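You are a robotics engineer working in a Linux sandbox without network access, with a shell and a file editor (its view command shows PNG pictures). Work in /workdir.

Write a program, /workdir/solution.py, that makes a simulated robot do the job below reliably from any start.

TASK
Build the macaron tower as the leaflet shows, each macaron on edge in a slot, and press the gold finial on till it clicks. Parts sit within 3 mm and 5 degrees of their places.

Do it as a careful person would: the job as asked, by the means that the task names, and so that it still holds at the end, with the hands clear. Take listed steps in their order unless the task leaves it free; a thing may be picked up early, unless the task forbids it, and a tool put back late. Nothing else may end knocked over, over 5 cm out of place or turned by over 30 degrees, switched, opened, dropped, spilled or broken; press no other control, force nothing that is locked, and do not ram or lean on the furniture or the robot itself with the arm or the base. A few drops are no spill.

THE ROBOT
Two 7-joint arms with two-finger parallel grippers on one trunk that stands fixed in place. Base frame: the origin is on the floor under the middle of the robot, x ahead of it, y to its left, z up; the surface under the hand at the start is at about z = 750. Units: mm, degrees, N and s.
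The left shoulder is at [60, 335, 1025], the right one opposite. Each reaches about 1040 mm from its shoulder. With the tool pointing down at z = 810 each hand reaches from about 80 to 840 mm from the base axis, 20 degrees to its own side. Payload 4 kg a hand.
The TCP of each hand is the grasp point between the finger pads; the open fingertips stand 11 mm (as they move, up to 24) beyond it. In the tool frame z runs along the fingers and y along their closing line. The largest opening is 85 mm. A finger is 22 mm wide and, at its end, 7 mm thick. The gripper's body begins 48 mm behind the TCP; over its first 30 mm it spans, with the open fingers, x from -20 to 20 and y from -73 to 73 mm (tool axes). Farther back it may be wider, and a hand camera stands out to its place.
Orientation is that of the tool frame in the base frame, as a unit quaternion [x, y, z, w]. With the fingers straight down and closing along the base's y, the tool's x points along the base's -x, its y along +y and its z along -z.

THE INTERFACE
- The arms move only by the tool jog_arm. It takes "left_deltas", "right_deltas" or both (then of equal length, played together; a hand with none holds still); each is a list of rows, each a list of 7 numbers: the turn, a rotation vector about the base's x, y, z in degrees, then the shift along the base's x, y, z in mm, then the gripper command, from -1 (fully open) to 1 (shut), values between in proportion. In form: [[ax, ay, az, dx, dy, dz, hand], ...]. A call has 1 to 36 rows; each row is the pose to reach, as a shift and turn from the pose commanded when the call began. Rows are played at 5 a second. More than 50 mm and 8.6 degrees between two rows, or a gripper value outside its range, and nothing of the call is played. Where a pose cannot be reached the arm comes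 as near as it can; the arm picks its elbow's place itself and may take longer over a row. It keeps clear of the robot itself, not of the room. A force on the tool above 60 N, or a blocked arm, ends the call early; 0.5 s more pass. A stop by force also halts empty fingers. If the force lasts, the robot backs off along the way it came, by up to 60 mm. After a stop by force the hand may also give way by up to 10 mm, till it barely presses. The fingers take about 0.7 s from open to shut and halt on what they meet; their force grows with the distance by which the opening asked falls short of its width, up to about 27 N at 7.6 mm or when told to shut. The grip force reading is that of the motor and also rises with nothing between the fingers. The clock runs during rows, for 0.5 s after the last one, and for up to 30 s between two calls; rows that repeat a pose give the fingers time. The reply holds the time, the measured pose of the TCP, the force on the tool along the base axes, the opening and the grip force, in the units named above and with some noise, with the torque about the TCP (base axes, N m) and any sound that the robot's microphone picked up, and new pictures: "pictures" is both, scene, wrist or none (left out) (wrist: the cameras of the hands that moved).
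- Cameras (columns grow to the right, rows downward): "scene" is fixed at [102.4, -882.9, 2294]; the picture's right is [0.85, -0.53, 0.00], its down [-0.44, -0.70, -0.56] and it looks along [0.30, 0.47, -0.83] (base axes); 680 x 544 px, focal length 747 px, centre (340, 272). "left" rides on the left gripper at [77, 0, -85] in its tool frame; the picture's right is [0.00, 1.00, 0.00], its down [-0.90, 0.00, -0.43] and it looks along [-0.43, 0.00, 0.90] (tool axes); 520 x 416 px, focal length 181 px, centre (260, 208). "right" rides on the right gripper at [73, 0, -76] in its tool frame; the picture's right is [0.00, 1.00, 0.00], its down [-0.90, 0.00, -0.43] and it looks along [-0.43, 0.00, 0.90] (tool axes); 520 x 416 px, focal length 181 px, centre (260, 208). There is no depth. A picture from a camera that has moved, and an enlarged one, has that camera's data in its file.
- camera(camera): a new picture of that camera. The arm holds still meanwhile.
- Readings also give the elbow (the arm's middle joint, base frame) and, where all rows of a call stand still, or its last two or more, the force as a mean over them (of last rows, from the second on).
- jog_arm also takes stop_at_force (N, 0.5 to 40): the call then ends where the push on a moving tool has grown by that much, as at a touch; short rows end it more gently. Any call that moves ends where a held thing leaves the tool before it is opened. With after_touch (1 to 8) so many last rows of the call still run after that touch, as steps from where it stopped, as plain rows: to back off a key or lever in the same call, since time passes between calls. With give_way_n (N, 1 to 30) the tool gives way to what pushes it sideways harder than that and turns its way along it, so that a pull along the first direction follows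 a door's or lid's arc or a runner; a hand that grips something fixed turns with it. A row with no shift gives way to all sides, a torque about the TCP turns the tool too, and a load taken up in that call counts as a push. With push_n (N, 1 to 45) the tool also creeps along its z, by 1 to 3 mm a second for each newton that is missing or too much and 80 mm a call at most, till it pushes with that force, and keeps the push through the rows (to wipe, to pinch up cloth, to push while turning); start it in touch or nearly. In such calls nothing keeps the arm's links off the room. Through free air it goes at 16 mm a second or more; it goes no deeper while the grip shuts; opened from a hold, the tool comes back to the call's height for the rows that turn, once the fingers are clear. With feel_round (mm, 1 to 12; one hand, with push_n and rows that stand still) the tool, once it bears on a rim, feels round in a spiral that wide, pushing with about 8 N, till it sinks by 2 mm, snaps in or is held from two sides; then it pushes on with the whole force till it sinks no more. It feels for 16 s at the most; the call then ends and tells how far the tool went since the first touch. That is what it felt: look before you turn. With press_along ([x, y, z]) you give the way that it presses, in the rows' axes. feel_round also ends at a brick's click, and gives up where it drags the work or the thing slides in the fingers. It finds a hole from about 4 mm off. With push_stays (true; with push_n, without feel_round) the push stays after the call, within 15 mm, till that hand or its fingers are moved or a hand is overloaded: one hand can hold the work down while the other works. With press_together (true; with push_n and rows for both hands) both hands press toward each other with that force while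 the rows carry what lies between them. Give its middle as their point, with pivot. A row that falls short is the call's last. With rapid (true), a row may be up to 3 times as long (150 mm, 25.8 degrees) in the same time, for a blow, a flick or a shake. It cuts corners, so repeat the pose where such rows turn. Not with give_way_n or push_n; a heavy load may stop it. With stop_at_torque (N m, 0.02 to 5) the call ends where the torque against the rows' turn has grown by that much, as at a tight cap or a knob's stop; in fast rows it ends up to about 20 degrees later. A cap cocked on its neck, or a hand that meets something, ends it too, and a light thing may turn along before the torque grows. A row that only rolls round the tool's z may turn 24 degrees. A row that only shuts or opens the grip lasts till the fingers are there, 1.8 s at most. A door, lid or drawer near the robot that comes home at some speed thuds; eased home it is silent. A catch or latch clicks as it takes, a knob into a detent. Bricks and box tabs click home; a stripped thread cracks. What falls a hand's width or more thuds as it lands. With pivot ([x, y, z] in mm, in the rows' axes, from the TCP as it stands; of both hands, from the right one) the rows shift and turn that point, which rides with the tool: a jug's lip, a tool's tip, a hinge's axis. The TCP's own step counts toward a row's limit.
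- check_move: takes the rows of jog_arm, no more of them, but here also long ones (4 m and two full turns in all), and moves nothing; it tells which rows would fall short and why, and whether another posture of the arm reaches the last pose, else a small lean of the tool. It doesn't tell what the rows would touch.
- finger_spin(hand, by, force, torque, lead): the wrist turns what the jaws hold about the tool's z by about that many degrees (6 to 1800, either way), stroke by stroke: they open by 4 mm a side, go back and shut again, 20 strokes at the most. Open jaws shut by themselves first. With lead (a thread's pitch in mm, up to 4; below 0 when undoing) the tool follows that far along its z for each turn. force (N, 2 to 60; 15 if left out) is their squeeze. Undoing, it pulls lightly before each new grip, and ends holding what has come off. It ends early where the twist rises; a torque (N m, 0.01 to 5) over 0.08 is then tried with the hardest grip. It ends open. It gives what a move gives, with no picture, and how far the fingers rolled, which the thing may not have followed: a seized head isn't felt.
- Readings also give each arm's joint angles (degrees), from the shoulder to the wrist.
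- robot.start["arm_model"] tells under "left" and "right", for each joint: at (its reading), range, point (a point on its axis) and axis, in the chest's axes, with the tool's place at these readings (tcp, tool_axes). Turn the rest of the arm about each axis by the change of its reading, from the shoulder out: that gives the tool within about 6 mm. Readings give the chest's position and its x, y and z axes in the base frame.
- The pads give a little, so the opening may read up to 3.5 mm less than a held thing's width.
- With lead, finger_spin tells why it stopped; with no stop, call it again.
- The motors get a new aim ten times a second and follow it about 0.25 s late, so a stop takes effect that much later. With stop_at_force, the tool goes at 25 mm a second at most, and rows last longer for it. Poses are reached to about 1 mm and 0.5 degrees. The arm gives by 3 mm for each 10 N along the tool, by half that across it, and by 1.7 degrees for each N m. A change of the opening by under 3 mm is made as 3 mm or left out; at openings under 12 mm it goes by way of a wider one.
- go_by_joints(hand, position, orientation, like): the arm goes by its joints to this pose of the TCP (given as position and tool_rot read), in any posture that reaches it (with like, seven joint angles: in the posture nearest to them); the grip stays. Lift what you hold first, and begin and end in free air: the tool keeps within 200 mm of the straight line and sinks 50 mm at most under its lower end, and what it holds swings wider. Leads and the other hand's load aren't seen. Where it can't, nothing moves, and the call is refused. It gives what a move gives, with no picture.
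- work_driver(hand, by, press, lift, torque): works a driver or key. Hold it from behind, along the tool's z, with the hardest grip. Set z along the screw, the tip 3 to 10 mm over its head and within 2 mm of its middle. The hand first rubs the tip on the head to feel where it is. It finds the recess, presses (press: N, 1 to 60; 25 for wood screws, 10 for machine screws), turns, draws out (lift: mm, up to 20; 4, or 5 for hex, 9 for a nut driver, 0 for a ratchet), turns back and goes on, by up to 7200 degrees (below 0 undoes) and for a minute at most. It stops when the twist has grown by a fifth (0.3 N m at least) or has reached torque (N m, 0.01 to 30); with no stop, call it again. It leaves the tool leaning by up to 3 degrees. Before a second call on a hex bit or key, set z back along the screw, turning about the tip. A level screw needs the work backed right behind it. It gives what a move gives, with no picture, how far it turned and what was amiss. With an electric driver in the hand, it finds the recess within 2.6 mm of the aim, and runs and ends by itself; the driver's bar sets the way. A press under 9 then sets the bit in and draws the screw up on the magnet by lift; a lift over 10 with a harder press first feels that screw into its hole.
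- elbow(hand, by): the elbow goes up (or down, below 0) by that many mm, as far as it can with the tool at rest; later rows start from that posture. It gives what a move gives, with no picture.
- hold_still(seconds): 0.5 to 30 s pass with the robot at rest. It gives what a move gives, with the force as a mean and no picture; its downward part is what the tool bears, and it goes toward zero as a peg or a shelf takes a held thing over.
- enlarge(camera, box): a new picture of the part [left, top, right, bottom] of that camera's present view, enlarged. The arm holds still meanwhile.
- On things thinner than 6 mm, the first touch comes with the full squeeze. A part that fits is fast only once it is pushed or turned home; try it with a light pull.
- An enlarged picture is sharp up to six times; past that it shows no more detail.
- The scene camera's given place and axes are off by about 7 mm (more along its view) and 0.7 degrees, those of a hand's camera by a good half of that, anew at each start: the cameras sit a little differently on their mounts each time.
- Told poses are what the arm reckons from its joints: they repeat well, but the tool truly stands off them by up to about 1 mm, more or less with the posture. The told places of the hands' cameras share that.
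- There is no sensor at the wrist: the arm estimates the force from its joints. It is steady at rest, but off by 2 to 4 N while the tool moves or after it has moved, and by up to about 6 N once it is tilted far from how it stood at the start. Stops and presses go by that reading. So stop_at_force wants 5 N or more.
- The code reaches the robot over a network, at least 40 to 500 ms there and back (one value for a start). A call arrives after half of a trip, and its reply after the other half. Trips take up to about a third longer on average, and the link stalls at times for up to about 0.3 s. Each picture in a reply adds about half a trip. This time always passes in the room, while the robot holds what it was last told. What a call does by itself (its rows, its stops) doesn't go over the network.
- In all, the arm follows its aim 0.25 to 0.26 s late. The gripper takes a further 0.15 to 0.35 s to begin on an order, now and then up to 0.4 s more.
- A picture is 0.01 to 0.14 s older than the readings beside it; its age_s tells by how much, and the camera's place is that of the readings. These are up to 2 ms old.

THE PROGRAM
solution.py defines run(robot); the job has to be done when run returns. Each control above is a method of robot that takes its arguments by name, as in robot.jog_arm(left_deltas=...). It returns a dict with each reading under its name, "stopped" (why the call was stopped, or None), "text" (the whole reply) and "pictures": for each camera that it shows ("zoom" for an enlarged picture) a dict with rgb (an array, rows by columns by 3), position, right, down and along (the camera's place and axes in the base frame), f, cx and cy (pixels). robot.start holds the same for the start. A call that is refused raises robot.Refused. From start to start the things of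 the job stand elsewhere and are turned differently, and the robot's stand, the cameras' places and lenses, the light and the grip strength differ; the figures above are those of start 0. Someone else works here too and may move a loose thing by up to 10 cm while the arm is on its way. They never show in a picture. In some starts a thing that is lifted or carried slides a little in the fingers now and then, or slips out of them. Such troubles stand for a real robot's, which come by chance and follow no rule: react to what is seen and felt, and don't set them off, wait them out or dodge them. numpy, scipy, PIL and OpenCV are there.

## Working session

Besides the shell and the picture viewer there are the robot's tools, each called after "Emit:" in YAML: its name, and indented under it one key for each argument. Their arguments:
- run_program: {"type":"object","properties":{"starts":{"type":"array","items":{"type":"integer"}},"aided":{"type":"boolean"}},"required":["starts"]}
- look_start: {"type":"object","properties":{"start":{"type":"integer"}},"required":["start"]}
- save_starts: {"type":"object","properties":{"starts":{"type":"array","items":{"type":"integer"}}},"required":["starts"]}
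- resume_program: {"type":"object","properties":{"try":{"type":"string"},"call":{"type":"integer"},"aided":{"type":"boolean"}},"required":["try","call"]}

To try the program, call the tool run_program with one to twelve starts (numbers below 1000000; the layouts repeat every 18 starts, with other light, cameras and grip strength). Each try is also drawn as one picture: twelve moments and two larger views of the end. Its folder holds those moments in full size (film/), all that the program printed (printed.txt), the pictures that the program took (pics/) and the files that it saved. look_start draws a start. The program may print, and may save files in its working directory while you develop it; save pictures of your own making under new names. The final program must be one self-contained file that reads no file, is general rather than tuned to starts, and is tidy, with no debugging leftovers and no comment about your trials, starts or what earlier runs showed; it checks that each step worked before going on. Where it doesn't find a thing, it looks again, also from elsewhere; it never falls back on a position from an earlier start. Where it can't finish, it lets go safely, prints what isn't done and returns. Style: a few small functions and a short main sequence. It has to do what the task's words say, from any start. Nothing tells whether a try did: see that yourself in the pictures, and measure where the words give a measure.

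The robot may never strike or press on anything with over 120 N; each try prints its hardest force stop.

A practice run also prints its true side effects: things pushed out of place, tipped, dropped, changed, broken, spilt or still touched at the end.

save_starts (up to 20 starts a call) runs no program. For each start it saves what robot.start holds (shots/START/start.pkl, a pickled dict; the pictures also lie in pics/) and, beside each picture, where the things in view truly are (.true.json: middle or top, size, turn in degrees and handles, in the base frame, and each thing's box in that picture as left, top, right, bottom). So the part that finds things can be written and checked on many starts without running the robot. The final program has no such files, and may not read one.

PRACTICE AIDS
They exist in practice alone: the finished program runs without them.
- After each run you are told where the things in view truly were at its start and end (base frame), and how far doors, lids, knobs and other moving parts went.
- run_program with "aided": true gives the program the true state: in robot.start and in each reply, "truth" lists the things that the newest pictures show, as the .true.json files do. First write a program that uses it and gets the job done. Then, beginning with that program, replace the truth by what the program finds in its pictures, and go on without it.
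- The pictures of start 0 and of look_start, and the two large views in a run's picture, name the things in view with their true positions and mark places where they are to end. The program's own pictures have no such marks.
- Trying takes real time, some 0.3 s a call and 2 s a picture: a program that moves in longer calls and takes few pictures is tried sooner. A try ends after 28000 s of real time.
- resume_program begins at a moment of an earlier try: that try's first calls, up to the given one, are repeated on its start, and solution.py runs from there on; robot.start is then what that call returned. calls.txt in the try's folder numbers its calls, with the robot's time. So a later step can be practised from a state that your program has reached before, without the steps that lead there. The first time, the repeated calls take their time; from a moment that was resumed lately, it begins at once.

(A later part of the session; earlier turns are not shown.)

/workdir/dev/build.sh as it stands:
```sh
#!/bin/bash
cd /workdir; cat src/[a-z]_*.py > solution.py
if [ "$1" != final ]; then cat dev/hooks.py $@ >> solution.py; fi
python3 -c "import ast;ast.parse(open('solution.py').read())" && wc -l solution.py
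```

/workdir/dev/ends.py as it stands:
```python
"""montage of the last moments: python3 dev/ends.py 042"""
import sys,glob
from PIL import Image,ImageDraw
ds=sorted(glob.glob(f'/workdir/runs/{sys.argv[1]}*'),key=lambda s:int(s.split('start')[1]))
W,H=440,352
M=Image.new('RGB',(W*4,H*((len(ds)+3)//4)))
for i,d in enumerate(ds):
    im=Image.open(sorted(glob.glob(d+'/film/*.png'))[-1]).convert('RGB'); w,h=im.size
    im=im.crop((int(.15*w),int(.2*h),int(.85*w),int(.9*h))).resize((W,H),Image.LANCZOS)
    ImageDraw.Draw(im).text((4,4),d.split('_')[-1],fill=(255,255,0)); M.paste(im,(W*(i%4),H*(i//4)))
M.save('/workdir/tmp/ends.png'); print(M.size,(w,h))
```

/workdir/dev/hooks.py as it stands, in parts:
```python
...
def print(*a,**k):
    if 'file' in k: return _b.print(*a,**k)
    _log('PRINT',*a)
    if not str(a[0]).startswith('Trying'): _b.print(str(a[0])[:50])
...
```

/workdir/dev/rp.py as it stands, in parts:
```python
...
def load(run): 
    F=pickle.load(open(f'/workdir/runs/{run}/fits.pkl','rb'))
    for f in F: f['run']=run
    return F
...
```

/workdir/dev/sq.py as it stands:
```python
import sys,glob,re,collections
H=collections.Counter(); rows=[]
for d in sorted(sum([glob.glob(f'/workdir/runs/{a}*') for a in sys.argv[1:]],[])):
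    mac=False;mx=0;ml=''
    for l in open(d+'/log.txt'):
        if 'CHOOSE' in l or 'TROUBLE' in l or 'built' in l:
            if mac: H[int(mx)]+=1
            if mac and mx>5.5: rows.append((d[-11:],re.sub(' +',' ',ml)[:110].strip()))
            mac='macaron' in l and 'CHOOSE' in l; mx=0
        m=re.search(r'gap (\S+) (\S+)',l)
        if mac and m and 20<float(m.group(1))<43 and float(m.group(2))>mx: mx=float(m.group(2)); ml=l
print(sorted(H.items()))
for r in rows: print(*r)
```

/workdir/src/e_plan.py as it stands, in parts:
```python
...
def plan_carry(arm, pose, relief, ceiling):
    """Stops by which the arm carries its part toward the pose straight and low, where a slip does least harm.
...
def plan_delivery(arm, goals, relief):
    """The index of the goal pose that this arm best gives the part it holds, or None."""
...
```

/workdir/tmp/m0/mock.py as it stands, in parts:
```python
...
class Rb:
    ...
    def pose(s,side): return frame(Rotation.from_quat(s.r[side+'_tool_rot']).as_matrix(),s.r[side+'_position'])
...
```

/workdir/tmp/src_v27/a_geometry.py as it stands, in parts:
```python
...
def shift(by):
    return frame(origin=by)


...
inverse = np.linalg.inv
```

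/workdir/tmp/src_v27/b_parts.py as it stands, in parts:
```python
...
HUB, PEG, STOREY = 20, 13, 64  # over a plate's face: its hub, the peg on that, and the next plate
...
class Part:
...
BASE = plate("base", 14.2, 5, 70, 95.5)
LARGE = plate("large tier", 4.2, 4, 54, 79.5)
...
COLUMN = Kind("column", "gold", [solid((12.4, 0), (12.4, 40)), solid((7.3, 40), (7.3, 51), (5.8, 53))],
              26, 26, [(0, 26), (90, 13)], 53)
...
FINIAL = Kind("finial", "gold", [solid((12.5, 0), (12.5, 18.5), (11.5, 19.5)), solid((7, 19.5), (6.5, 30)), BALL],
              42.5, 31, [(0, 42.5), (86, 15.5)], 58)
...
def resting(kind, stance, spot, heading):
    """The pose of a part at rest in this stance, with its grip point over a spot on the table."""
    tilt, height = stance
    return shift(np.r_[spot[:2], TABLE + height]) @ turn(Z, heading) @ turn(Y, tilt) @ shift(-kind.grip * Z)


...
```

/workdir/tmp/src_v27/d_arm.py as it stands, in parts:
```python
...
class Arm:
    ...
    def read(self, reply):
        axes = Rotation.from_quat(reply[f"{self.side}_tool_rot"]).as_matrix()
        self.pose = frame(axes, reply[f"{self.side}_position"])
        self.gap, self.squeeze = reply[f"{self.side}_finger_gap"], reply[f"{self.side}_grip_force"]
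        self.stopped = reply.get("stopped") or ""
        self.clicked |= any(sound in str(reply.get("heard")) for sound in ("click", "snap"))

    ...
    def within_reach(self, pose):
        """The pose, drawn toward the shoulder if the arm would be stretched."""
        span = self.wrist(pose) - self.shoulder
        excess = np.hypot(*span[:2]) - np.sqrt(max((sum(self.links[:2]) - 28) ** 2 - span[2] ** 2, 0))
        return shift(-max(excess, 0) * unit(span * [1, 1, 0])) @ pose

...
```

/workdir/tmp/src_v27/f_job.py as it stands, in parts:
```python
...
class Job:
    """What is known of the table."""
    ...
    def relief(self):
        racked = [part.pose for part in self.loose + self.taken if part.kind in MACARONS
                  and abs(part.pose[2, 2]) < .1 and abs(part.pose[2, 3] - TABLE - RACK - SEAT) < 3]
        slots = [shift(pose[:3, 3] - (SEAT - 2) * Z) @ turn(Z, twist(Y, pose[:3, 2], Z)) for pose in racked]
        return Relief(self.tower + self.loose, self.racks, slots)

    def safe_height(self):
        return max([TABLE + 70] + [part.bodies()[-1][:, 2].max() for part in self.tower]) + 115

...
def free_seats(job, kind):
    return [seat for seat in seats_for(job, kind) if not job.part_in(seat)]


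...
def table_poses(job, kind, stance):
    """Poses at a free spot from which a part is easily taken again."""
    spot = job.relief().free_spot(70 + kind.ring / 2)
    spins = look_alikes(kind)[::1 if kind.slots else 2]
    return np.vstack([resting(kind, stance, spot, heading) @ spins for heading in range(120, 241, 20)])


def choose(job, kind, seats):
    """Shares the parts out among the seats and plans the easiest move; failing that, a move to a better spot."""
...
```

Emit:
run_program:
  starts: [362,1,6,7]
  aided: true

```text
start 362: the program ran to its end; ended at 1132 s after 870 calls; force stops 0; side effects: none; picture: runs/051_start362/film.png
truly, at the start (base frame, mm): tower base middle [690.0, 49.0, 773.0], turned -176.0 degrees; tower column middle [523.0, 388.0, 776.0], turned 75.0 degrees; large tier middle [833.0, 389.0, 768.0], turned 18.0 degrees; tower column middle [402.0, -264.0, 776.0], turned -7.0 degrees; small tier middle [854.0, -261.0, 768.0], turned 154.0 degrees; purple macaron middle [553.0, 318.0, 780.0], turned 0.0 degrees; purple macaron middle [557.0, -190.0, 780.0], turned -33.0 degrees; purple macaron middle [627.0, 202.0, 780.0], turned 0.0 degrees; purple macaron middle [650.0, -181.0, 780.0], turned -33.0 degrees; purple macaron middle [553.0, 202.0, 780.0], turned 0.0 degrees; teal macaron middle [619.0, -229.0, 780.0], turned -33.0 degrees; teal macaron middle [553.0, 260.0, 780.0], turned 0.0 degrees; teal macaron middle [627.0, 318.0, 780.0], turned 0.0 degrees; teal macaron middle [525.0, -238.0, 780.0], turned -33.0 degrees; white macaron middle [588.0, -141.0, 780.0], turned -33.0 degrees; white macaron middle [627.0, 260.0, 780.0], turned 0.0 degrees
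truly, at the end (base frame, mm): tower base middle [690.0, 49.0, 773.0], turned -176.0 degrees; tower column middle [690.0, 49.0, 810.0], turned -22.0 degrees; large tier middle [690.0, 49.0, 842.0], turned -14.0 degrees; tower column middle [690.0, 49.0, 874.0], turned -110.0 degrees; small tier middle [691.0, 49.0, 906.0], turned 138.0 degrees; purple macaron middle [734.0, -4.0, 784.0], turned -50.0 degrees; purple macaron middle [654.0, -9.0, 784.0], turned 58.0 degrees; purple macaron middle [686.0, 118.0, 784.0], turned -86.0 degrees; purple macaron middle [754.0, 75.0, 784.0], turned 23.0 degrees; purple macaron middle [622.0, 66.0, 784.0], turned -14.0 degrees; teal macaron middle [704.0, 102.0, 848.0], turned 76.0 degrees; teal macaron middle [639.0, 62.0, 848.0], turned -13.0 degrees; teal macaron middle [741.0, 36.0, 848.0], turned -14.0 degrees; teal macaron middle [677.0, -5.0, 848.0], turned 76.0 degrees; white macaron middle [650.0, 57.0, 912.0], turned -12.0 degrees; white macaron middle [703.0, 13.0, 912.0], turned -72.0 degrees
The tower is built.

start 1: the program ran to its end; ended at 897 s after 809 calls; force stops 0; side effects: none; picture: runs/051_start1/film.png
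truly, at the start (base frame, mm): tower base middle [510.0, -61.0, 773.0], turned -98.0 degrees; tower column middle [471.0, 127.0, 776.0], turned -66.0 degrees; large tier middle [834.0, 288.0, 768.0], turned 123.0 degrees; tower column middle [409.0, -442.0, 776.0], turned 105.0 degrees; small tier middle [745.0, -240.0, 768.0], turned 100.0 degrees; purple macaron middle [551.0, 210.0, 780.0], turned 9.0 degrees; purple macaron middle [481.0, -307.0, 780.0], turned 20.0 degrees; purple macaron middle [641.0, 107.0, 780.0], turned 9.0 degrees; purple macaron middle [531.0, -227.0, 780.0], turned 20.0 degrees; purple macaron middle [568.0, 95.0, 780.0], turned 9.0 degrees; teal macaron middle [550.0, -281.0, 780.0], turned 20.0 degrees; teal macaron middle [560.0, 153.0, 780.0], turned 9.0 degrees; teal macaron middle [624.0, 221.0, 780.0], turned 9.0 degrees; teal macaron middle [501.0, -361.0, 780.0], turned 20.0 degrees; white macaron middle [461.0, -252.0, 780.0], turned 20.0 degrees; white macaron middle [633.0, 164.0, 780.0], turned 9.0 degrees
truly, at the end (base frame, mm): tower base middle [569.0, -87.0, 773.0], turned -95.0 degrees; large tier middle [570.0, -87.0, 842.0], turned 85.0 degrees; small tier middle [570.0, -87.0, 906.0], turned 145.0 degrees; purple macaron middle [499.0, -81.0, 784.0], turned -5.0 degrees; purple macaron middle [621.0, -132.0, 784.0], turned -41.0 degrees; purple macaron middle [542.0, -153.0, 784.0], turned 67.0 degrees; teal macaron middle [565.0, -141.0, 848.0], turned 85.0 degrees; teal macaron middle [518.0, -82.0, 848.0], turned -6.0 degrees; white macaron middle [531.0, -84.0, 912.0], turned -4.0 degrees; white macaron middle [588.0, -124.0, 912.0], turned -65.0 degrees; white macaron middle [594.0, -54.0, 912.0],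 turned 55.0 degrees; tower finial middle [570.0, -87.0, 941.0], turned -85.0 degrees; macaron rack middle [516.0, -294.0, 763.0], turned -70.0 degrees; macaron rack middle [596.0, 159.0, 763.0], turned -81.0 degrees
The tower is built.

start 6: the program ran to its end; ended at 1264 s after 1007 calls; force stops 0; side effects: none; picture: runs/051_start6/film.png
truly, at the start (base frame, mm): tower base middle [654.0, 44.0, 773.0], turned -91.0 degrees; tower column middle [480.0, 49.0, 776.0], turned -98.0 degrees; large tier middle [778.0, 384.0, 768.0], turned 99.0 degrees; tower column middle [386.0, -331.0, 776.0], turned -59.0 degrees; small tier middle [740.0, -155.0, 768.0], turned -94.0 degrees; purple macaron middle [480.0, 328.0, 780.0], turned -18.0 degrees; purple macaron middle [499.0, -172.0, 780.0], turned -4.0 degrees; purple macaron middle [514.0, 195.0, 780.0], turned -18.0 degrees; purple macaron middle [577.0, -119.0, 780.0], turned -4.0 degrees; purple macaron middle [444.0, 218.0, 780.0], turned -18.0 degrees; teal macaron middle [573.0, -177.0, 780.0], turned -4.0 degrees; teal macaron middle [462.0, 273.0, 780.0], turned -18.0 degrees; teal macaron middle [550.0, 305.0, 780.0], turned -18.0 degrees; teal macaron middle [495.0, -230.0, 780.0], turned -4.0 degrees; white macaron middle [503.0, -114.0, 780.0], turned -4.0 degrees; white macaron middle [532.0, 250.0, 780.0], turned -18.0 degrees
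truly, at the end (base frame, mm): tower base middle [654.0, 44.0, 773.0], turned -91.0 degrees; large tier middle [654.0, 44.0, 842.0], turned 89.0 degrees; tower column middle [654.0, 44.0, 874.0], turned -80.0 degrees; small tier middle [654.0, 44.0, 906.0], turned -90.0 degrees; purple macaron middle [708.0, 2.0, 784.0], turned -37.0 degrees; purple macaron middle [583.0, 45.0, 784.0], turned 0.0 degrees; purple macaron middle [631.0, -21.0, 784.0], turned 72.0 degrees; teal macaron middle [654.0, -12.0, 848.0], turned 89.0 degrees; teal macaron middle [707.0, 43.0, 848.0], turned -1.0 degrees; teal macaron middle [601.0, 45.0, 848.0], turned -1.0 degrees; white macaron middle [674.0, 78.0, 912.0], turned 59.0 degrees; white macaron middle [675.0, 8.0, 912.0], turned -60.0 degrees; white macaron middle [613.0, 45.0, 912.0], turned 0.0 degrees; tower finial middle [654.0, 44.0, 941.0], turned -25.0 degrees; macaron rack middle [497.0, 262.0, 763.0], turned -108.0 degrees; macaron rack middle [536.0, -174.0, 763.0], turned -94.0 degrees
The tower is built.

start 7: the program ran to its end; ended at 1124 s after 896 calls; force stops 0; side effects: none; picture: runs/051_start7/film.png
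truly, at the start (base frame, mm): tower base middle [612.0, -49.0, 773.0], turned -89.0 degrees; tower column middle [528.0, 335.0, 776.0], turned -113.0 degrees; large tier middle [801.0, 275.0, 768.0], turned -24.0 degrees; tower column middle [698.0, -550.0, 776.0], turned 13.0 degrees; small tier middle [828.0, -391.0, 768.0], turned -135.0 degrees; purple macaron middle [532.0, 230.0, 780.0], turned -10.0 degrees; purple macaron middle [452.0, -297.0, 780.0], turned 34.0 degrees; purple macaron middle [584.0, 103.0, 780.0], turned -10.0 degrees; purple macaron middle [480.0, -208.0, 780.0], turned 34.0 degrees; purple macaron middle [512.0, 116.0, 780.0], turned -10.0 degrees; teal macaron middle [513.0, -256.0, 780.0], turned 34.0 degrees; teal macaron middle [522.0, 173.0, 780.0], turned -10.0 degrees; teal macaron middle [605.0, 217.0, 780.0], turned -10.0 degrees; teal macaron middle [484.0, -345.0, 780.0], turned 34.0 degrees; white macaron middle [419.0, -249.0, 780.0], turned 34.0 degrees; white macaron middle [595.0, 160.0, 780.0], turned -10.0 degrees
truly, at the end (base frame, mm): tower base middle [612.0, -49.0, 773.0], turned -89.0 degrees; tower column middle [613.0, -48.0, 874.0], turned -80.0 degrees; large tier middle [613.0, -48.0, 842.0], turned -88.0 degrees; tower column middle [613.0, -49.0, 810.0], turned 76.0 degrees; small tier middle [613.0, -48.0, 906.0], turned -89.0 degrees; purple macaron middle [542.0, -49.0, 784.0], turned 2.0 degrees; purple macaron middle [667.0, -8.0, 784.0], turned 37.0 degrees; purple macaron middle [589.0, 18.0, 784.0], turned -72.0 degrees; purple macaron middle [593.0, -116.0, 784.0], turned 73.0 degrees; purple macaron middle [669.0, -87.0, 784.0], turned -35.0 degrees; teal macaron middle [615.0, -102.0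, 848.0], turned 92.0 degrees; teal macaron middle [611.0, 4.0, 848.0], turned -88.0 degrees; teal macaron middle [560.0, -49.0, 848.0], turned 2.0 degrees; teal macaron middle [668.0, -47.0, 848.0], turned 2.0 degrees; white macaron middle [633.0, -15.0, 912.0], turned 61.0 degrees; white macaron middle [634.0, -84.0, 912.0], turned -59.0 degrees
The tower is built.
```

```bash
cd /workdir; for s in 362 1 6 7; do echo == $s; grep -E "TROUBLE|PLAN_CARRY" runs/051_start$s/log.txt | grep -v -E "in \[ ?-?0\. +-?0\.\]" | cut -c1-150; done; python3 dev/sq.py 051
```

```text
== 362
500s #382 TROUBLE the large tier slipped out of the fingers
826s #654 PLAN_CARRY column from 834 [ 408.2 -265.7] in [41.8  0. ] low 860 982 stops 3 turn 104 safe 983 cpu 0.0
== 1
54s #34 TROUBLE the base is no longer where it was
409s #367 PLAN_CARRY column from 835 [ 412.  -442.8] in [38.  12.8] low 860 920 stops 3 turn 10 safe 935 cpu 0.0
== 6
277s #220 PLAN_CARRY purple from 848 [445.8 216.5] in [4.2 0. ] low 860 914 stops 3 turn 55 safe 935 cpu 0.0
458s #368 TROUBLE the fingers missed the large tier
764s #629 PLAN_CARRY column from 835 [ 392.5 -330.6] in [57.5  0. ] low 860 982 stops 3 turn 87 safe 983 cpu 0.0
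771s #636 TROUBLE the column slipped out of the fingers
841s #708 PLAN_CARRY column from 822 [ 369.5 -325. ] in [80.5  0. ] low 860 860 stops 3 turn 16 safe 983 cpu 0.0
878s #731 PLAN_CARRY column from 821 [436.4  -2.4] in [10.3  0. ] low 860 860 stops 3 turn 114 safe 983 cpu 0.0
923s #755 PLAN_CARRY column from 835 [448.1  -4.7] in [1.9 0. ] low 860 973 stops 3 turn 78 safe 983 cpu 0.0
1150s #935 TROUBLE the finial slipped out of the fingers
== 7
513s #399 TROUBLE the fingers missed the large tier
997s #810 PLAN_CARRY white  from 848 [ 423.1 -248. ] in [26.9  0. ] low 860 1031 stops 3 turn 32 safe 1047 cpu 0.0
1078s #864 PLAN_CARRY finial from 820 [445.    1.7] in [5. 0.] low 965 1000 stops 4 turn 50 safe 1047 cpu 0.2
[(1, 3), (2, 26), (3, 19)]
```

```bash
cd /workdir && cat > tmp/edge.py <<'E'
import glob,pickle
exec(''.join(open(f).read() for f in sorted(glob.glob('/workdir/src/[a-z]_*.py'))))
np.set_printoptions(suppress=True,precision=0)
class R: 
    Refused=Exception; start=pickle.load(open(sorted(glob.glob('/workdir/shots/*/start.pkl'))[0],'rb'))
from collections import Counter
for kind,st in (COLUMN,1),(FINIAL,1),(COLUMN,0):
  for spot in (260,-300),(250,-100),(250,100),(270,330),(400,-600),(650,-610),(280,-560):
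    out=[]
    for heading in range(0,360,45) if st else [0]:
        job=Job(R); job.tower=[Part(BASE,resting(BASE,BASE.stances[0],np.array([690,49.]),166))]
        job.tower.append(Part(COLUMN,job.tower[0].pose@shift(HUB*Z))); job.tower.append(Part(LARGE,job.tower[0].pose@shift(STOREY*Z)))
        part=Part(kind,resting(kind,kind.stances[st],np.array(spot,float),heading)); job.loose=[part]
        try: p=choose(job,kind,free_seats(job,kind))
        except Trouble as t: out.append('X'); continue
        arm=p.arm; arm.pose=shift(45*Z)@part.pose@p.grasp; arm.gap=p.width; arm.held=Part(kind,inverse(p.grasp)); job.loose=[]
        goals=table_poses(job,kind,kind.stances[0]); i=plan_delivery(arm,goals,job.relief())
        if i is None: goals=table_poses(job,kind,kind.stances[1]); i=plan_delivery(arm,goals,job.relief())
        r=plan_carry(arm,arm.within_reach(shift(60*Z)@goals[i or 0]@inverse(arm.held.pose)),job.relief(),job.safe_height())
        out.append(f"{r[0][0,3]:.0f},{r[0][1,3]:.0f}"+('' if len(r)>1 else 'H'))
    print(kind.name,st,spot,*out)
E
python3 tmp/edge.py
```

```text
column 1 (260, -300) 450,-300 450,-290 450,-288 450,-307 450,-300 394,-296 450,-296 450,-308
column 1 (250, -100) 338,-100 450,-90 450,-92 450,-103 450,-100 450,-97 450,-96 450,-108
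column 1 (250, 100) 338,100 450,108 450,96 450,97 450,100 450,103 450,92 450,90
column 1 (270, 330) 450,330 276,336H 450,326 397,326H 450,330 450,334 450,318 399,320
column 1 (400, -600) 450,-430 450,-430 450,-430 448,-430 392,-600 450,-430 448,-430 448,-430
column 1 (650, -610) 649,-430 650,-430 650,-430 641,-430 638,-538 651,-430 650,-430 649,-430
column 1 (280, -560) 450,-430 450,-430 450,-430 450,-430 450,-430 450,-430 447,-430 447,-430
finial 1 (260, -300) 450,-300 450,-293H 450,-291 450,-304 450,-300 394,-296 450,-296 450,-306
finial 1 (250, -100) 393,-100H 450,-93 450,-91 450,-102 450,-100 450,-97 450,-97 450,-106
finial 1 (250, 100) 393,100H 450,106 450,97 450,97 450,100 450,102 450,91 450,93
finial 1 (270, 330) 450,330 274,334H 450,326 450,326 450,330 274,334H 450,320 398,323
finial 1 (400, -600) 411,-600 450,-430 450,-430 450,-430 392,-600 450,-430 450,-430 450,-430
finial 1 (650, -610) 649,-430 650,-430 650,-430 643,-430 640,-538 650,-430 650,-430 649,-430
finial 1 (280, -560) 450,-430 450,-430 450,-430 450,-430 450,-430 450,-430 450,-430 447,-430
column 0 (260, -300) 450,-299
column 0 (250, -100) 450,-98
column 0 (250, 100) 450,99
column 0 (270, 330) 450,330
column 0 (400, -600) 450,-430
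column 0 (650, -610) 651,-430
column 0 (280, -560) 450,-430
```

```bash
cd /workdir && cp -r src tmp/src_v28 && dev/build.sh final && cp solution.py tmp/final_v28.py; grep -c -E 'truth|pickle|_log' solution.py; awk 'length>120' solution.py | wc -l
```

```text
1204 solution.py
0
0
```

Emit:
run_program:
  starts: [540,541,542,543,544,545,546,547,548,549,550,551]

```text
start 540: the program ran to its end; ended at 1160 s after 800 calls; force stops 0; side effects: none; picture: runs/052_start540/film.png
truly, at the start (base frame, mm): tower base middle [640.0, -13.0, 773.0], turned -80.0 degrees; tower column middle [435.0, 233.0, 776.0], turned -134.0 degrees; large tier middle [768.0, 252.0, 768.0], turned -90.0 degrees; tower column middle [521.0, -397.0, 776.0], turned -154.0 degrees; small tier middle [753.0, -338.0, 768.0], turned -76.0 degrees; purple macaron middle [559.0, 274.0, 780.0], turned 3.0 degrees; purple macaron middle [483.0, -258.0, 780.0], turned 11.0 degrees; purple macaron middle [639.0, 162.0, 780.0], turned 3.0 degrees; purple macaron middle [545.0, -187.0, 780.0], turned 11.0 degrees; purple macaron middle [565.0, 158.0, 780.0], turned 3.0 degrees; teal macaron middle [556.0, -244.0, 780.0], turned 11.0 degrees; teal macaron middle [562.0, 216.0, 780.0], turned 3.0 degrees; teal macaron middle [633.0, 278.0, 780.0], turned 3.0 degrees; teal macaron middle [494.0, -315.0, 780.0], turned 11.0 degrees; white macaron middle [473.0, -201.0, 780.0], turned 11.0 degrees; white macaron middle [636.0, 220.0, 780.0], turned 3.0 degrees
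truly, at the end (base frame, mm): tower base middle [640.0, -13.0, 773.0], turned -80.0 degrees; large tier middle [640.0, -14.0, 842.0], turned -80.0 degrees; small tier middle [641.0, -13.0, 906.0], turned -79.0 degrees; purple macaron middle [570.0, -25.0, 784.0], turned 10.0 degrees; white macaron middle [653.0, 24.0, 912.0], turned 70.0 degrees; white macaron middle [667.0, -42.0, 912.0], turned -49.0 degrees; white macaron middle [603.0, -20.0, 912.0], turned 11.0 degrees; tower finial middle [641.0, -13.0, 941.0], turned -119.0 degrees; macaron rack middle [520.0, -251.0, 763.0], turned -79.0 degrees; macaron rack middle [599.0, 218.0, 763.0], turned -87.0 degrees
The tower is built.

start 541: the program ran to its end; ended at 1013 s after 769 calls; force stops 0; side effects: none; picture: runs/052_start541/film.png
truly, at the start (base frame, mm): tower base middle [510.0, -61.0, 773.0], turned -98.0 degrees; tower column middle [471.0, 127.0, 776.0], turned -66.0 degrees; large tier middle [834.0, 288.0, 768.0], turned 123.0 degrees; tower column middle [409.0, -442.0, 776.0], turned 105.0 degrees; small tier middle [745.0, -240.0, 768.0], turned 100.0 degrees; purple macaron middle [551.0, 210.0, 780.0], turned 9.0 degrees; purple macaron middle [481.0, -307.0, 780.0], turned 20.0 degrees; purple macaron middle [641.0, 107.0, 780.0], turned 9.0 degrees; purple macaron middle [531.0, -227.0, 780.0], turned 20.0 degrees; purple macaron middle [568.0, 95.0, 780.0], turned 9.0 degrees; teal macaron middle [550.0, -281.0, 780.0], turned 20.0 degrees; teal macaron middle [560.0, 153.0, 780.0], turned 9.0 degrees; teal macaron middle [624.0, 221.0, 780.0], turned 9.0 degrees; teal macaron middle [501.0, -361.0, 780.0], turned 20.0 degrees; white macaron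 middle [461.0, -252.0, 780.0], turned 20.0 degrees; white macaron middle [633.0, 164.0, 780.0], turned 9.0 degrees
truly, at the end (base frame, mm): tower base middle [510.0, -61.0, 773.0], turned -98.0 degrees; large tier middle [510.0, -61.0, 842.0], turned -8.0 degrees; small tier middle [510.0, -61.0, 906.0], turned 144.0 degrees; purple macaron middle [480.0, -126.0, 784.0], turned 64.0 degrees; purple macaron middle [497.0, 7.0, 784.0], turned -78.0 degrees; purple macaron middle [560.0, -109.0, 784.0], turned -43.0 degrees; purple macaron middle [440.0, -52.0, 784.0], turned -8.0 degrees; teal macaron middle [503.0, -116.0, 848.0], turned 82.0 degrees; teal macaron middle [455.0, -53.0, 848.0], turned -8.0 degrees; teal macaron middle [517.0, -9.0, 848.0], turned -98.0 degrees; teal macaron middle [563.0, -69.0, 848.0], turned -7.0 degrees; white macaron middle [535.0, -28.0, 912.0], turned 54.0 degrees; white macaron middle [527.0, -99.0, 912.0], turned -65.0 degrees; white macaron middle [469.0, -58.0, 912.0], turned -6.0 degrees; tower finial middle [510.0, -61.0, 941.0], turned -70.0 degrees; macaron rack middle [516.0, -294.0, 763.0], turned -70.0 degrees
The tower is built.

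start 542: the program ran to its end; ended at 1145 s after 791 calls; force stops 0; side effects: none; picture: runs/052_start542/film.png
truly, at the start (base frame, mm): tower base middle [690.0, 49.0, 773.0], turned -176.0 degrees; tower column middle [523.0, 388.0, 776.0], turned 75.0 degrees; large tier middle [833.0, 389.0, 768.0], turned 18.0 degrees; tower column middle [402.0, -264.0, 776.0], turned -7.0 degrees; small tier middle [854.0, -261.0, 768.0], turned 154.0 degrees; purple macaron middle [553.0, 318.0, 780.0], turned 0.0 degrees; purple macaron middle [557.0, -190.0, 780.0], turned -33.0 degrees; purple macaron middle [627.0, 202.0, 780.0], turned 0.0 degrees; purple macaron middle [650.0, -181.0, 780.0], turned -33.0 degrees; purple macaron middle [553.0, 202.0, 780.0], turned 0.0 degrees; teal macaron middle [619.0, -229.0, 780.0], turned -33.0 degrees; teal macaron middle [553.0, 260.0, 780.0], turned 0.0 degrees; teal macaron middle [627.0, 318.0, 780.0], turned 0.0 degrees; teal macaron middle [525.0, -238.0, 780.0], turned -33.0 degrees; white macaron middle [588.0, -141.0, 780.0], turned -33.0 degrees; white macaron middle [627.0, 260.0, 780.0], turned 0.0 degrees
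truly, at the end (base frame, mm): tower base middle [690.0, 49.0, 773.0], turned -176.0 degrees; large tier middle [690.0, 49.0, 842.0], turned -14.0 degrees; small tier middle [690.0, 50.0, 906.0], turned 135.0 degrees; purple macaron middle [734.0, -4.0, 784.0], turned -50.0 degrees; teal macaron middle [704.0, 103.0, 848.0], turned 76.0 degrees; teal macaron middle [639.0, 63.0, 848.0], turned -14.0 degrees; teal macaron middle [676.0, -4.0, 848.0], turned 76.0 degrees; white macaron middle [651.0, 61.0, 912.0], turned -15.0 degrees; white macaron middle [700.0, 13.0, 912.0], turned -75.0 degrees; white macaron middle [719.0, 79.0, 912.0], turned 45.0 degrees; tower finial middle [690.0, 50.0, 941.0], turned -102.0 degrees; macaron rack middle [590.0, 260.0, 763.0], turned -90.0 degrees; macaron rack middle [587.0, -211.0, 763.0], turned -123.0 degrees
The tower is built.

start 543: the program ran to its end; ended at 923 s after 813 calls; force stops 0; side effects: none; picture: runs/052_start543/film.png
truly, at the start (base frame, mm): tower base middle [625.0, -61.0, 773.0], turned 93.0 degrees; tower column middle [508.0, 101.0, 776.0], turned 44.0 degrees; large tier middle [876.0, 292.0, 768.0], turned -11.0 degrees; tower column middle [502.0, -448.0, 776.0], turned -142.0 degrees; small tier middle [684.0, -271.0, 768.0], turned 75.0 degrees; purple macaron middle [598.0, 213.0, 780.0], turned -3.0 degrees; purple macaron middle [456.0, -290.0, 780.0], turned 4.0 degrees; purple macaron middle [667.0, 94.0, 780.0], turned -3.0 degrees; purple macaron middle [526.0, -227.0, 780.0], turned 4.0 degrees; purple macaron middle [593.0, 97.0, 780.0], turned -3.0 degrees; teal macaron middle [530.0, -284.0, 780.0], turned 4.0 degrees; teal macaron middle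 [595.0, 155.0, 780.0], turned -3.0 degrees; teal macaron middle [672.0, 209.0, 780.0], turned -3.0 degrees; teal macaron middle [461.0, -348.0, 780.0], turned 4.0 degrees; white macaron middle [452.0, -232.0, 780.0], turned 4.0 degrees; white macaron middle [669.0, 151.0, 780.0], turned -3.0 degrees
truly, at the end (base frame, mm): tower base middle [625.0, -61.0, 773.0], turned 93.0 degrees; large tier middle [624.0, -61.0, 842.0], turned -122.0 degrees; small tier middle [624.0, -61.0, 906.0], turned 119.0 degrees; purple macaron middle [566.0, -24.0, 784.0], turned -32.0 degrees; purple macaron middle [693.0, -57.0, 784.0], turned 3.0 degrees; purple macaron middle [642.0, 6.0, 784.0], turned -105.0 degrees; purple macaron middle [569.0, -106.0, 784.0], turned 39.0 degrees; purple macaron middle [650.0, -126.0, 784.0], turned -69.0 degrees; teal macaron middle [596.0, -106.0, 848.0], turned 59.0 degrees; teal macaron middle [668.0, -89.0, 848.0], turned -32.0 degrees; teal macaron middle [579.0, -33.0, 848.0], turned -32.0 degrees; teal macaron middle [652.0, -17.0, 848.0], turned 58.0 degrees; white macaron middle [659.0, -43.0, 912.0], turned 29.0 degrees; white macaron middle [592.0, -41.0, 912.0], turned -32.0 degrees; white macaron middle [624.0, -100.0, 912.0], turned 89.0 degrees; tower finial middle [624.0, -61.0, 941.0], turned 88.0 degrees
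The tower is built.

start 544: the program ran to its end; ended at 968 s after 833 calls; force stops 0; side effects: none; picture: runs/052_start544/film.png
truly, at the start (base frame, mm): tower base middle [574.0, -3.0, 773.0], turned -100.0 degrees; tower column middle [739.0, 282.0, 776.0], turned -176.0 degrees; large tier middle [815.0, 93.0, 768.0], turned -79.0 degrees; tower column middle [676.0, -419.0, 776.0], turned 96.0 degrees; small tier middle [798.0, -327.0, 768.0], turned -75.0 degrees; purple macaron middle [594.0, 298.0, 780.0], turned -7.0 degrees; purple macaron middle [566.0, -220.0, 780.0], turned -2.0 degrees; purple macaron middle [653.0, 174.0, 780.0], turned -7.0 degrees; purple macaron middle [642.0, -165.0, 780.0], turned -2.0 degrees; purple macaron middle [580.0, 183.0, 780.0], turned -7.0 degrees; teal macaron middle [640.0, -223.0, 780.0], turned -2.0 degrees; teal macaron middle [587.0, 241.0, 780.0], turned -7.0 degrees; teal macaron middle [667.0, 289.0, 780.0], turned -7.0 degrees; teal macaron middle [564.0, -278.0, 780.0], turned -2.0 degrees; white macaron middle [568.0, -162.0, 780.0], turned -2.0 degrees; white macaron middle [660.0, 231.0, 780.0], turned -7.0 degrees
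truly, at the end (base frame, mm): tower base middle [574.0, -3.0, 773.0], turned -100.0 degrees; large tier middle [575.0, -4.0, 842.0], turned -99.0 degrees; small tier middle [575.0, -3.0, 906.0], turned 20.0 degrees; purple macaron middle [505.0, 9.0, 784.0], turned -9.0 degrees; purple macaron middle [541.0, -65.0, 784.0], turned 62.0 degrees; purple macaron middle [623.0, -52.0, 784.0], turned -47.0 degrees; purple macaron middle [564.0, 66.0, 784.0], turned -82.0 degrees; teal macaron middle [521.0, 5.0, 848.0], turned -9.0 degrees; teal macaron middle [567.0, -56.0, 848.0], turned 81.0 degrees; white macaron middle [536.0, 4.0, 912.0], turned -10.0 degrees; white macaron middle [589.0, -42.0, 912.0], turned -70.0 degrees; white macaron middle [602.0, 28.0, 912.0], turned 50.0 degrees; tower finial middle [575.0, -3.0, 941.0], turned -50.0 degrees; macaron rack middle [603.0, -222.0, 763.0], turned -92.0 degrees; macaron rack middle [623.0, 236.0, 763.0], turned -97.0 degrees
The tower is built.

start 545: the program ran to its end; ended at 1556 s after 964 calls; force stops 0; side effects: none; picture: runs/052_start545/film.png
truly, at the start (base frame, mm): tower base middle [649.0, 1.0, 773.0], turned -86.0 degrees; tower column middle [478.0, 116.0, 776.0], turned 92.0 degrees; large tier middle [807.0, 357.0, 768.0], turned 156.0 degrees; tower column middle [727.0, -179.0, 776.0], turned -166.0 degrees; small tier middle [774.0, -359.0, 768.0], turned 1.0 degrees; purple macaron middle [569.0, 291.0, 780.0], turned -10.0 degrees; purple macaron middle [464.0, -243.0, 780.0], turned 18.0 degrees; purple macaron middle [621.0, 163.0, 780.0], turned -10.0 degrees; purple macaron middle [516.0, -165.0, 780.0], turned 18.0 degrees; purple macaron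 middle [548.0, 176.0, 780.0], turned -10.0 degrees; teal macaron middle [534.0, -221.0, 780.0], turned 18.0 degrees; teal macaron middle [558.0, 234.0, 780.0], turned -10.0 degrees; teal macaron middle [642.0, 277.0, 780.0], turned -10.0 degrees; teal macaron middle [481.0, -298.0, 780.0], turned 18.0 degrees; white macaron middle [446.0, -188.0, 780.0], turned 18.0 degrees; white macaron middle [631.0, 220.0, 780.0], turned -10.0 degrees
truly, at the end (base frame, mm): tower base middle [649.0, 1.0, 773.0], turned -86.0 degrees; large tier middle [649.0, 1.0, 842.0], turned 94.0 degrees; small tier middle [650.0, 2.0, 906.0], turned 34.0 degrees; purple macaron middle [707.0, -36.0, 784.0], turned -32.0 degrees; purple macaron middle [579.0, -4.0, 784.0], turned 3.0 degrees; purple macaron middle [632.0, -66.0, 784.0], turned 76.0 degrees; teal macaron middle [596.0, -2.0, 848.0], turned 4.0 degrees; teal macaron middle [701.0, 5.0, 848.0], turned 4.0 degrees; teal macaron middle [654.0, -54.0, 848.0], turned 94.0 degrees; white macaron middle [667.0, 37.0, 912.0], turned 64.0 degrees; white macaron middle [673.0, -32.0, 912.0], turned -56.0 degrees; white macaron middle [611.0, -1.0, 912.0], turned 4.0 degrees; tower finial middle [650.0, 2.0, 941.0], turned -94.0 degrees; macaron rack middle [499.0, -232.0, 763.0], turned -72.0 degrees; macaron rack middle [595.0, 227.0, 763.0], turned -100.0 degrees
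Trying again: the column slipped out of the fingers.
Trying again: the column slipped out of the fingers.
The tower is built.

start 546: the program ran to its end; ended at 1212 s after 977 calls; force stops 0; side effects: none; picture: runs/052_start546/film.png
truly, at the start (base frame, mm): tower base middle [654.0, 44.0, 773.0], turned -91.0 degrees; tower column middle [480.0, 49.0, 776.0], turned -98.0 degrees; large tier middle [778.0, 384.0, 768.0], turned 99.0 degrees; tower column middle [386.0, -331.0, 776.0], turned -59.0 degrees; small tier middle [740.0, -155.0, 768.0], turned -94.0 degrees; purple macaron middle [480.0, 328.0, 780.0], turned -18.0 degrees; purple macaron middle [499.0, -172.0, 780.0], turned -4.0 degrees; purple macaron middle [514.0, 195.0, 780.0], turned -18.0 degrees; purple macaron middle [577.0, -119.0, 780.0], turned -4.0 degrees; purple macaron middle [444.0, 218.0, 780.0], turned -18.0 degrees; teal macaron middle [573.0, -177.0, 780.0], turned -4.0 degrees; teal macaron middle [462.0, 273.0, 780.0], turned -18.0 degrees; teal macaron middle [550.0, 305.0, 780.0], turned -18.0 degrees; teal macaron middle [495.0, -230.0, 780.0], turned -4.0 degrees; white macaron middle [503.0, -114.0, 780.0], turned -4.0 degrees; white macaron middle [532.0, 250.0, 780.0], turned -18.0 degrees
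truly, at the end (base frame, mm): tower base middle [654.0, 44.0, 773.0], turned -91.0 degrees; large tier middle [655.0, 44.0, 842.0], turned 90.0 degrees; small tier middle [655.0, 44.0, 906.0], turned -90.0 degrees; purple macaron middle [631.0, -21.0, 784.0], turned 71.0 degrees; purple macaron middle [584.0, 45.0, 784.0], turned -1.0 degrees; purple macaron middle [709.0, 2.0, 784.0], turned -37.0 degrees; teal macaron middle [654.0, -11.0, 848.0], turned 90.0 degrees; teal macaron middle [602.0, 44.0, 848.0], turned 0.0 degrees; white macaron middle [675.0, 77.0, 912.0], turned 60.0 degrees; white macaron middle [676.0, 8.0, 912.0], turned -60.0 degrees; white macaron middle [617.0, 44.0, 912.0], turned 0.0 degrees; tower finial middle [655.0, 44.0, 941.0], turned 17.0 degrees; macaron rack middle [497.0, 262.0, 763.0], turned -108.0 degrees; macaron rack middle [536.0, -175.0, 763.0], turned -94.0 degrees
Trying again: the fingers missed the large tier.
Trying again: the small tier slipped out of the fingers.
The tower is built.

start 547: the program ran to its end; ended at 1222 s after 868 calls; force stops 0; side effects: none; picture: runs/052_start547/film.png
truly, at the start (base frame, mm): tower base middle [612.0, -49.0, 773.0], turned -89.0 degrees; tower column middle [528.0, 335.0, 776.0], turned -113.0 degrees; large tier middle [801.0, 275.0, 768.0], turned -24.0 degrees; tower column middle [698.0, -550.0, 776.0], turned 13.0 degrees; small tier middle [828.0, -391.0, 768.0], turned -135.0 degrees; purple macaron middle [532.0, 230.0, 780.0], turned -10.0 degrees; purple macaron middle [452.0, -297.0, 780.0], turned 34.0 degrees; purple macaron middle [584.0, 103.0, 780.0], turned -10.0 degrees; purple macaron middle [480.0, -208.0, 780.0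], turned 34.0 degrees; purple macaron middle [512.0, 116.0, 780.0], turned -10.0 degrees; teal macaron middle [513.0, -256.0, 780.0], turned 34.0 degrees; teal macaron middle [522.0, 173.0, 780.0], turned -10.0 degrees; teal macaron middle [484.0, -345.0, 780.0], turned 34.0 degrees; white macaron middle [419.0, -249.0, 780.0], turned 34.0 degrees; white macaron middle [595.0, 160.0, 780.0], turned -10.0 degrees; white macaron middle [545.0, -304.0, 780.0], turned 34.0 degrees
truly, at the end (base frame, mm): tower base middle [612.0, -49.0, 773.0], turned -89.0 degrees; large tier middle [613.0, -49.0, 842.0], turned -87.0 degrees; small tier middle [613.0, -49.0, 906.0], turned -89.0 degrees; purple macaron middle [593.0, -116.0, 784.0], turned 73.0 degrees; purple macaron middle [542.0, -50.0, 784.0], turned 1.0 degrees; teal macaron middle [560.0, -51.0, 848.0], turned 3.0 degrees; white macaron middle [575.0, -49.0, 912.0], turned 0.0 degrees; white macaron middle [634.0, -85.0, 912.0], turned -58.0 degrees; white macaron middle [634.0, -14.0, 912.0], turned 60.0 degrees; tower finial middle [613.0, -49.0, 941.0], turned -74.0 degrees; macaron rack middle [482.0, -277.0, 763.0], turned -56.0 degrees; macaron rack middle [558.0, 167.0, 763.0], turned -100.0 degrees
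Trying again: the finial is not where it was.
The tower is built.

start 548: the program ran to its end; ended at 1026 s after 835 calls; force stops 0; side effects: none; picture: runs/052_start548/film.png
truly, at the start (base frame, mm): tower base middle [701.0, 37.0, 773.0], turned 82.0 degrees; tower column middle [410.0, 263.0, 776.0], turned -82.0 degrees; large tier middle [586.0, 476.0, 768.0], turned 12.0 degrees; tower column middle [592.0, -204.0, 776.0], turned -41.0 degrees; small tier middle [884.0, -275.0, 768.0], turned 98.0 degrees; purple macaron middle [536.0, 310.0, 780.0], turned 13.0 degrees; purple macaron middle [453.0, -69.0, 780.0], turned 9.0 degrees; purple macaron middle [635.0, 214.0, 780.0], turned 13.0 degrees; purple macaron middle [517.0, 0.0, 780.0], turned 9.0 degrees; purple macaron middle [563.0, 197.0, 780.0], turned 13.0 degrees; teal macaron middle [526.0, -58.0, 780.0], turned 9.0 degrees; teal macaron middle [550.0, 254.0, 780.0], turned 13.0 degrees; teal macaron middle [608.0, 327.0, 780.0], turned 13.0 degrees; teal macaron middle [462.0, -127.0, 780.0], turned 9.0 degrees; white macaron middle [444.0, -12.0, 780.0], turned 9.0 degrees; white macaron middle [622.0, 271.0, 780.0], turned 13.0 degrees
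truly, at the end (base frame, mm): tower base middle [701.0, 37.0, 773.0], turned 82.0 degrees; large tier middle [701.0, 36.0, 842.0], turned -62.0 degrees; small tier middle [701.0, 37.0, 906.0], turned 177.0 degrees; purple macaron middle [640.0, 6.0, 784.0], turned 28.0 degrees; purple macaron middle [652.0, 85.0, 784.0], turned -44.0 degrees; purple macaron middle [733.0, 99.0, 784.0], turned 64.0 degrees; teal macaron middle [748.0, 62.0, 848.0], turned 28.0 degrees; teal macaron middle [675.0, 82.0, 848.0], turned -62.0 degrees; teal macaron middle [654.0, 11.0, 848.0], turned 28.0 degrees; white macaron middle [734.0, 15.0, 912.0], turned -32.0 degrees; white macaron middle [702.0, 76.0, 912.0], turned 87.0 degrees; white macaron middle [664.0, 18.0, 912.0], turned 27.0 degrees; tower finial middle [701.0, 37.0, 941.0], turned 95.0 degrees; macaron rack middle [586.0, 262.0, 763.0], turned -77.0 degrees
Trying again: the fingers missed the small tier.
The tower is built.

start 549: the program ran to its end; ended at 1050 s after 810 calls; force stops 0; side effects: none; picture: runs/052_start549/film.png
truly, at the start (base frame, mm): tower base middle [595.0, -15.0, 773.0], turned 88.0 degrees; tower column middle [687.0, 387.0, 776.0], turned -25.0 degrees; large tier middle [865.0, 342.0, 768.0], turned -82.0 degrees; tower column middle [489.0, -381.0, 776.0], turned 93.0 degrees; small tier middle [769.0, -319.0, 768.0], turned 5.0 degrees; purple macaron middle [572.0, 286.0, 780.0], turned 4.0 degrees; purple macaron middle [527.0, -257.0, 780.0], turned -5.0 degrees; purple macaron middle [653.0, 175.0, 780.0], turned 4.0 degrees; purple macaron middle [606.0, -207.0, 780.0], turned -5.0 degrees; purple macaron middle [579.0, 170.0, 780.0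], turned 4.0 degrees; teal macaron middle [601.0, -264.0, 780.0], turned -5.0 degrees; teal macaron middle [576.0, 228.0, 780.0], turned 4.0 degrees; teal macaron middle [646.0, 291.0, 780.0], turned 4.0 degrees; teal macaron middle [522.0, -315.0, 780.0], turned -5.0 degrees; white macaron middle [533.0, -200.0, 780.0], turned -5.0 degrees; white macaron middle [649.0, 233.0, 780.0], turned 4.0 degrees
truly, at the end (base frame, mm): tower base middle [595.0, -15.0, 773.0], turned 88.0 degrees; large tier middle [596.0, -16.0, 842.0], turned -146.0 degrees; small tier middle [596.0, -16.0, 906.0], turned 64.0 degrees; purple macaron middle [540.0, 29.0, 784.0], turned -38.0 degrees; purple macaron middle [615.0, -83.0, 784.0], turned 105.0 degrees; purple macaron middle [620.0, 49.0, 784.0], turned -110.0 degrees; purple macaron middle [537.0, -55.0, 784.0], turned 34.0 degrees; purple macaron middle [666.0, -18.0, 784.0], turned -2.0 degrees; teal macaron middle [642.0, 15.0, 848.0], turned 34.0 degrees; teal macaron middle [566.0, 28.0, 848.0], turned -56.0 degrees; teal macaron middle [626.0, -62.0, 848.0], turned -55.0 degrees; teal macaron middle [551.0, -46.0, 848.0], turned 34.0 degrees; white macaron middle [633.0, -34.0, 912.0], turned -26.0 degrees; white macaron middle [593.0, 25.0, 912.0], turned -86.0 degrees; white macaron middle [564.0, -37.0, 912.0], turned 34.0 degrees; tower finial middle [596.0, -16.0, 941.0], turned 95.0 degrees
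The tower is built.

start 550: the program ran to its end; ended at 1097 s after 818 calls; force stops 0; side effects: none; picture: runs/052_start550/film.png
truly, at the start (base frame, mm): tower base middle [722.0, 45.0, 773.0], turned -94.0 degrees; tower column middle [639.0, 414.0, 776.0], turned 11.0 degrees; large tier middle [834.0, 386.0, 768.0], turned -86.0 degrees; tower column middle [592.0, -365.0, 776.0], turned -100.0 degrees; small tier middle [850.0, -330.0, 768.0], turned -143.0 degrees; purple macaron middle [554.0, 308.0, 780.0], turned 15.0 degrees; purple macaron middle [554.0, -213.0, 780.0], turned -3.0 degrees; purple macaron middle [655.0, 215.0, 780.0], turned 15.0 degrees; purple macaron middle [630.0, -159.0, 780.0], turned -3.0 degrees; purple macaron middle [584.0, 196.0, 780.0], turned 15.0 degrees; teal macaron middle [628.0, -217.0, 780.0], turned -3.0 degrees; teal macaron middle [569.0, 252.0, 780.0], turned 15.0 degrees; teal macaron middle [625.0, 327.0, 780.0], turned 15.0 degrees; teal macaron middle [551.0, -271.0, 780.0], turned -3.0 degrees; white macaron middle [556.0, -155.0, 780.0], turned -3.0 degrees; white macaron middle [640.0, 271.0, 780.0], turned 15.0 degrees
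truly, at the end (base frame, mm): tower base middle [722.0, 45.0, 773.0], turned -94.0 degrees; large tier middle [723.0, 45.0, 842.0], turned -94.0 degrees; small tier middle [724.0, 45.0, 906.0], turned -92.0 degrees; purple macaron middle [653.0, 49.0, 784.0], turned -4.0 degrees; purple macaron middle [696.0, -21.0, 784.0], turned 68.0 degrees; purple macaron middle [704.0, 112.0, 784.0], turned -75.0 degrees; purple macaron middle [782.0, 84.0, 784.0], turned 32.0 degrees; purple macaron middle [775.0, 1.0, 784.0], turned -39.0 degrees; teal macaron middle [668.0, 49.0, 848.0], turned -4.0 degrees; teal macaron middle [727.0, 99.0, 848.0], turned -94.0 degrees; teal macaron middle [719.0, -9.0, 848.0], turned 85.0 degrees; white macaron middle [683.0, 47.0, 912.0], turned -2.0 degrees; white macaron middle [741.0, 10.0, 912.0], turned -62.0 degrees; white macaron middle [746.0, 80.0, 912.0], turned 58.0 degrees; tower finial middle [724.0, 45.0, 941.0], turned 126.0 degrees; macaron rack middle [604.0, 262.0, 763.0], turned -75.0 degrees
The tower is built.

start 551: the program ran to its end; ended at 915 s after 812 calls; force stops 0; side effects: none; picture: runs/052_start551/film.png
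truly, at the start (base frame, mm): tower base middle [696.0, 36.0, 773.0], turned -92.0 degrees; tower column middle [815.0, 423.0, 776.0], turned -82.0 degrees; large tier middle [857.0, 292.0, 768.0], turned -89.0 degrees; tower column middle [666.0, -437.0, 776.0], turned 85.0 degrees; small tier middle [867.0, -319.0, 768.0], turned 2.0 degrees; purple macaron middle [644.0, 343.0, 780.0], turned -10.0 degrees; purple macaron middle [653.0, -180.0, 780.0], turned 0.0 degrees; purple macaron middle [697.0, 216.0, 780.0], turned -10.0 degrees; purple macaron middle [727.0, -122.0, 780.0], turned 0.0 degrees; purple macaron middle [624.0, 229.0, 780.0], turned -10.0 degrees; teal macaron middle [727.0, -180.0, 780.0], turned 0.0 degrees; teal macaron middle [634.0, 286.0, 780.0], turned -10.0 degrees; teal macaron middle [717.0, 331.0, 780.0], turned -10.0 degrees; teal macaron middle [653.0, -238.0, 780.0], turned 0.0 degrees; white macaron middle [653.0, -122.0, 780.0], turned 0.0 degrees; white macaron middle [707.0, 273.0, 780.0], turned -10.0 degrees
truly, at the end (base frame, mm): tower base middle [696.0, 36.0, 773.0], turned -92.0 degrees; large tier middle [697.0, 37.0, 842.0], turned -92.0 degrees; small tier middle [698.0, 37.0, 906.0], turned 29.0 degrees; purple macaron middle [627.0, 38.0, 784.0], turned -2.0 degrees; purple macaron middle [671.0, -28.0, 784.0], turned 70.0 degrees; purple macaron middle [750.0, -6.0, 784.0], turned -38.0 degrees; purple macaron middle [753.0, 74.0, 784.0], turned 34.0 degrees; purple macaron middle [677.0, 102.0, 784.0], turned -74.0 degrees; teal macaron middle [694.0, -19.0, 848.0], turned 88.0 degrees; teal macaron middle [750.0, 35.0, 848.0], turned -3.0 degrees; teal macaron middle [699.0, 92.0, 848.0], turned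 -92.0 degrees; teal macaron middle [641.0, 39.0, 848.0], turned -2.0 degrees; white macaron middle [656.0, 37.0, 912.0], turned -2.0 degrees; white macaron middle [715.0, 2.0, 912.0], turned -61.0 degrees; white macaron middle [719.0, 71.0, 912.0], turned 59.0 degrees; tower finial middle [698.0, 37.0, 941.0], turned 17.0 degrees
The tower is built.
```

```bash
cd /workdir; python3 dev/ends.py 052
```

```text
(1760, 1056) (640, 400)
```

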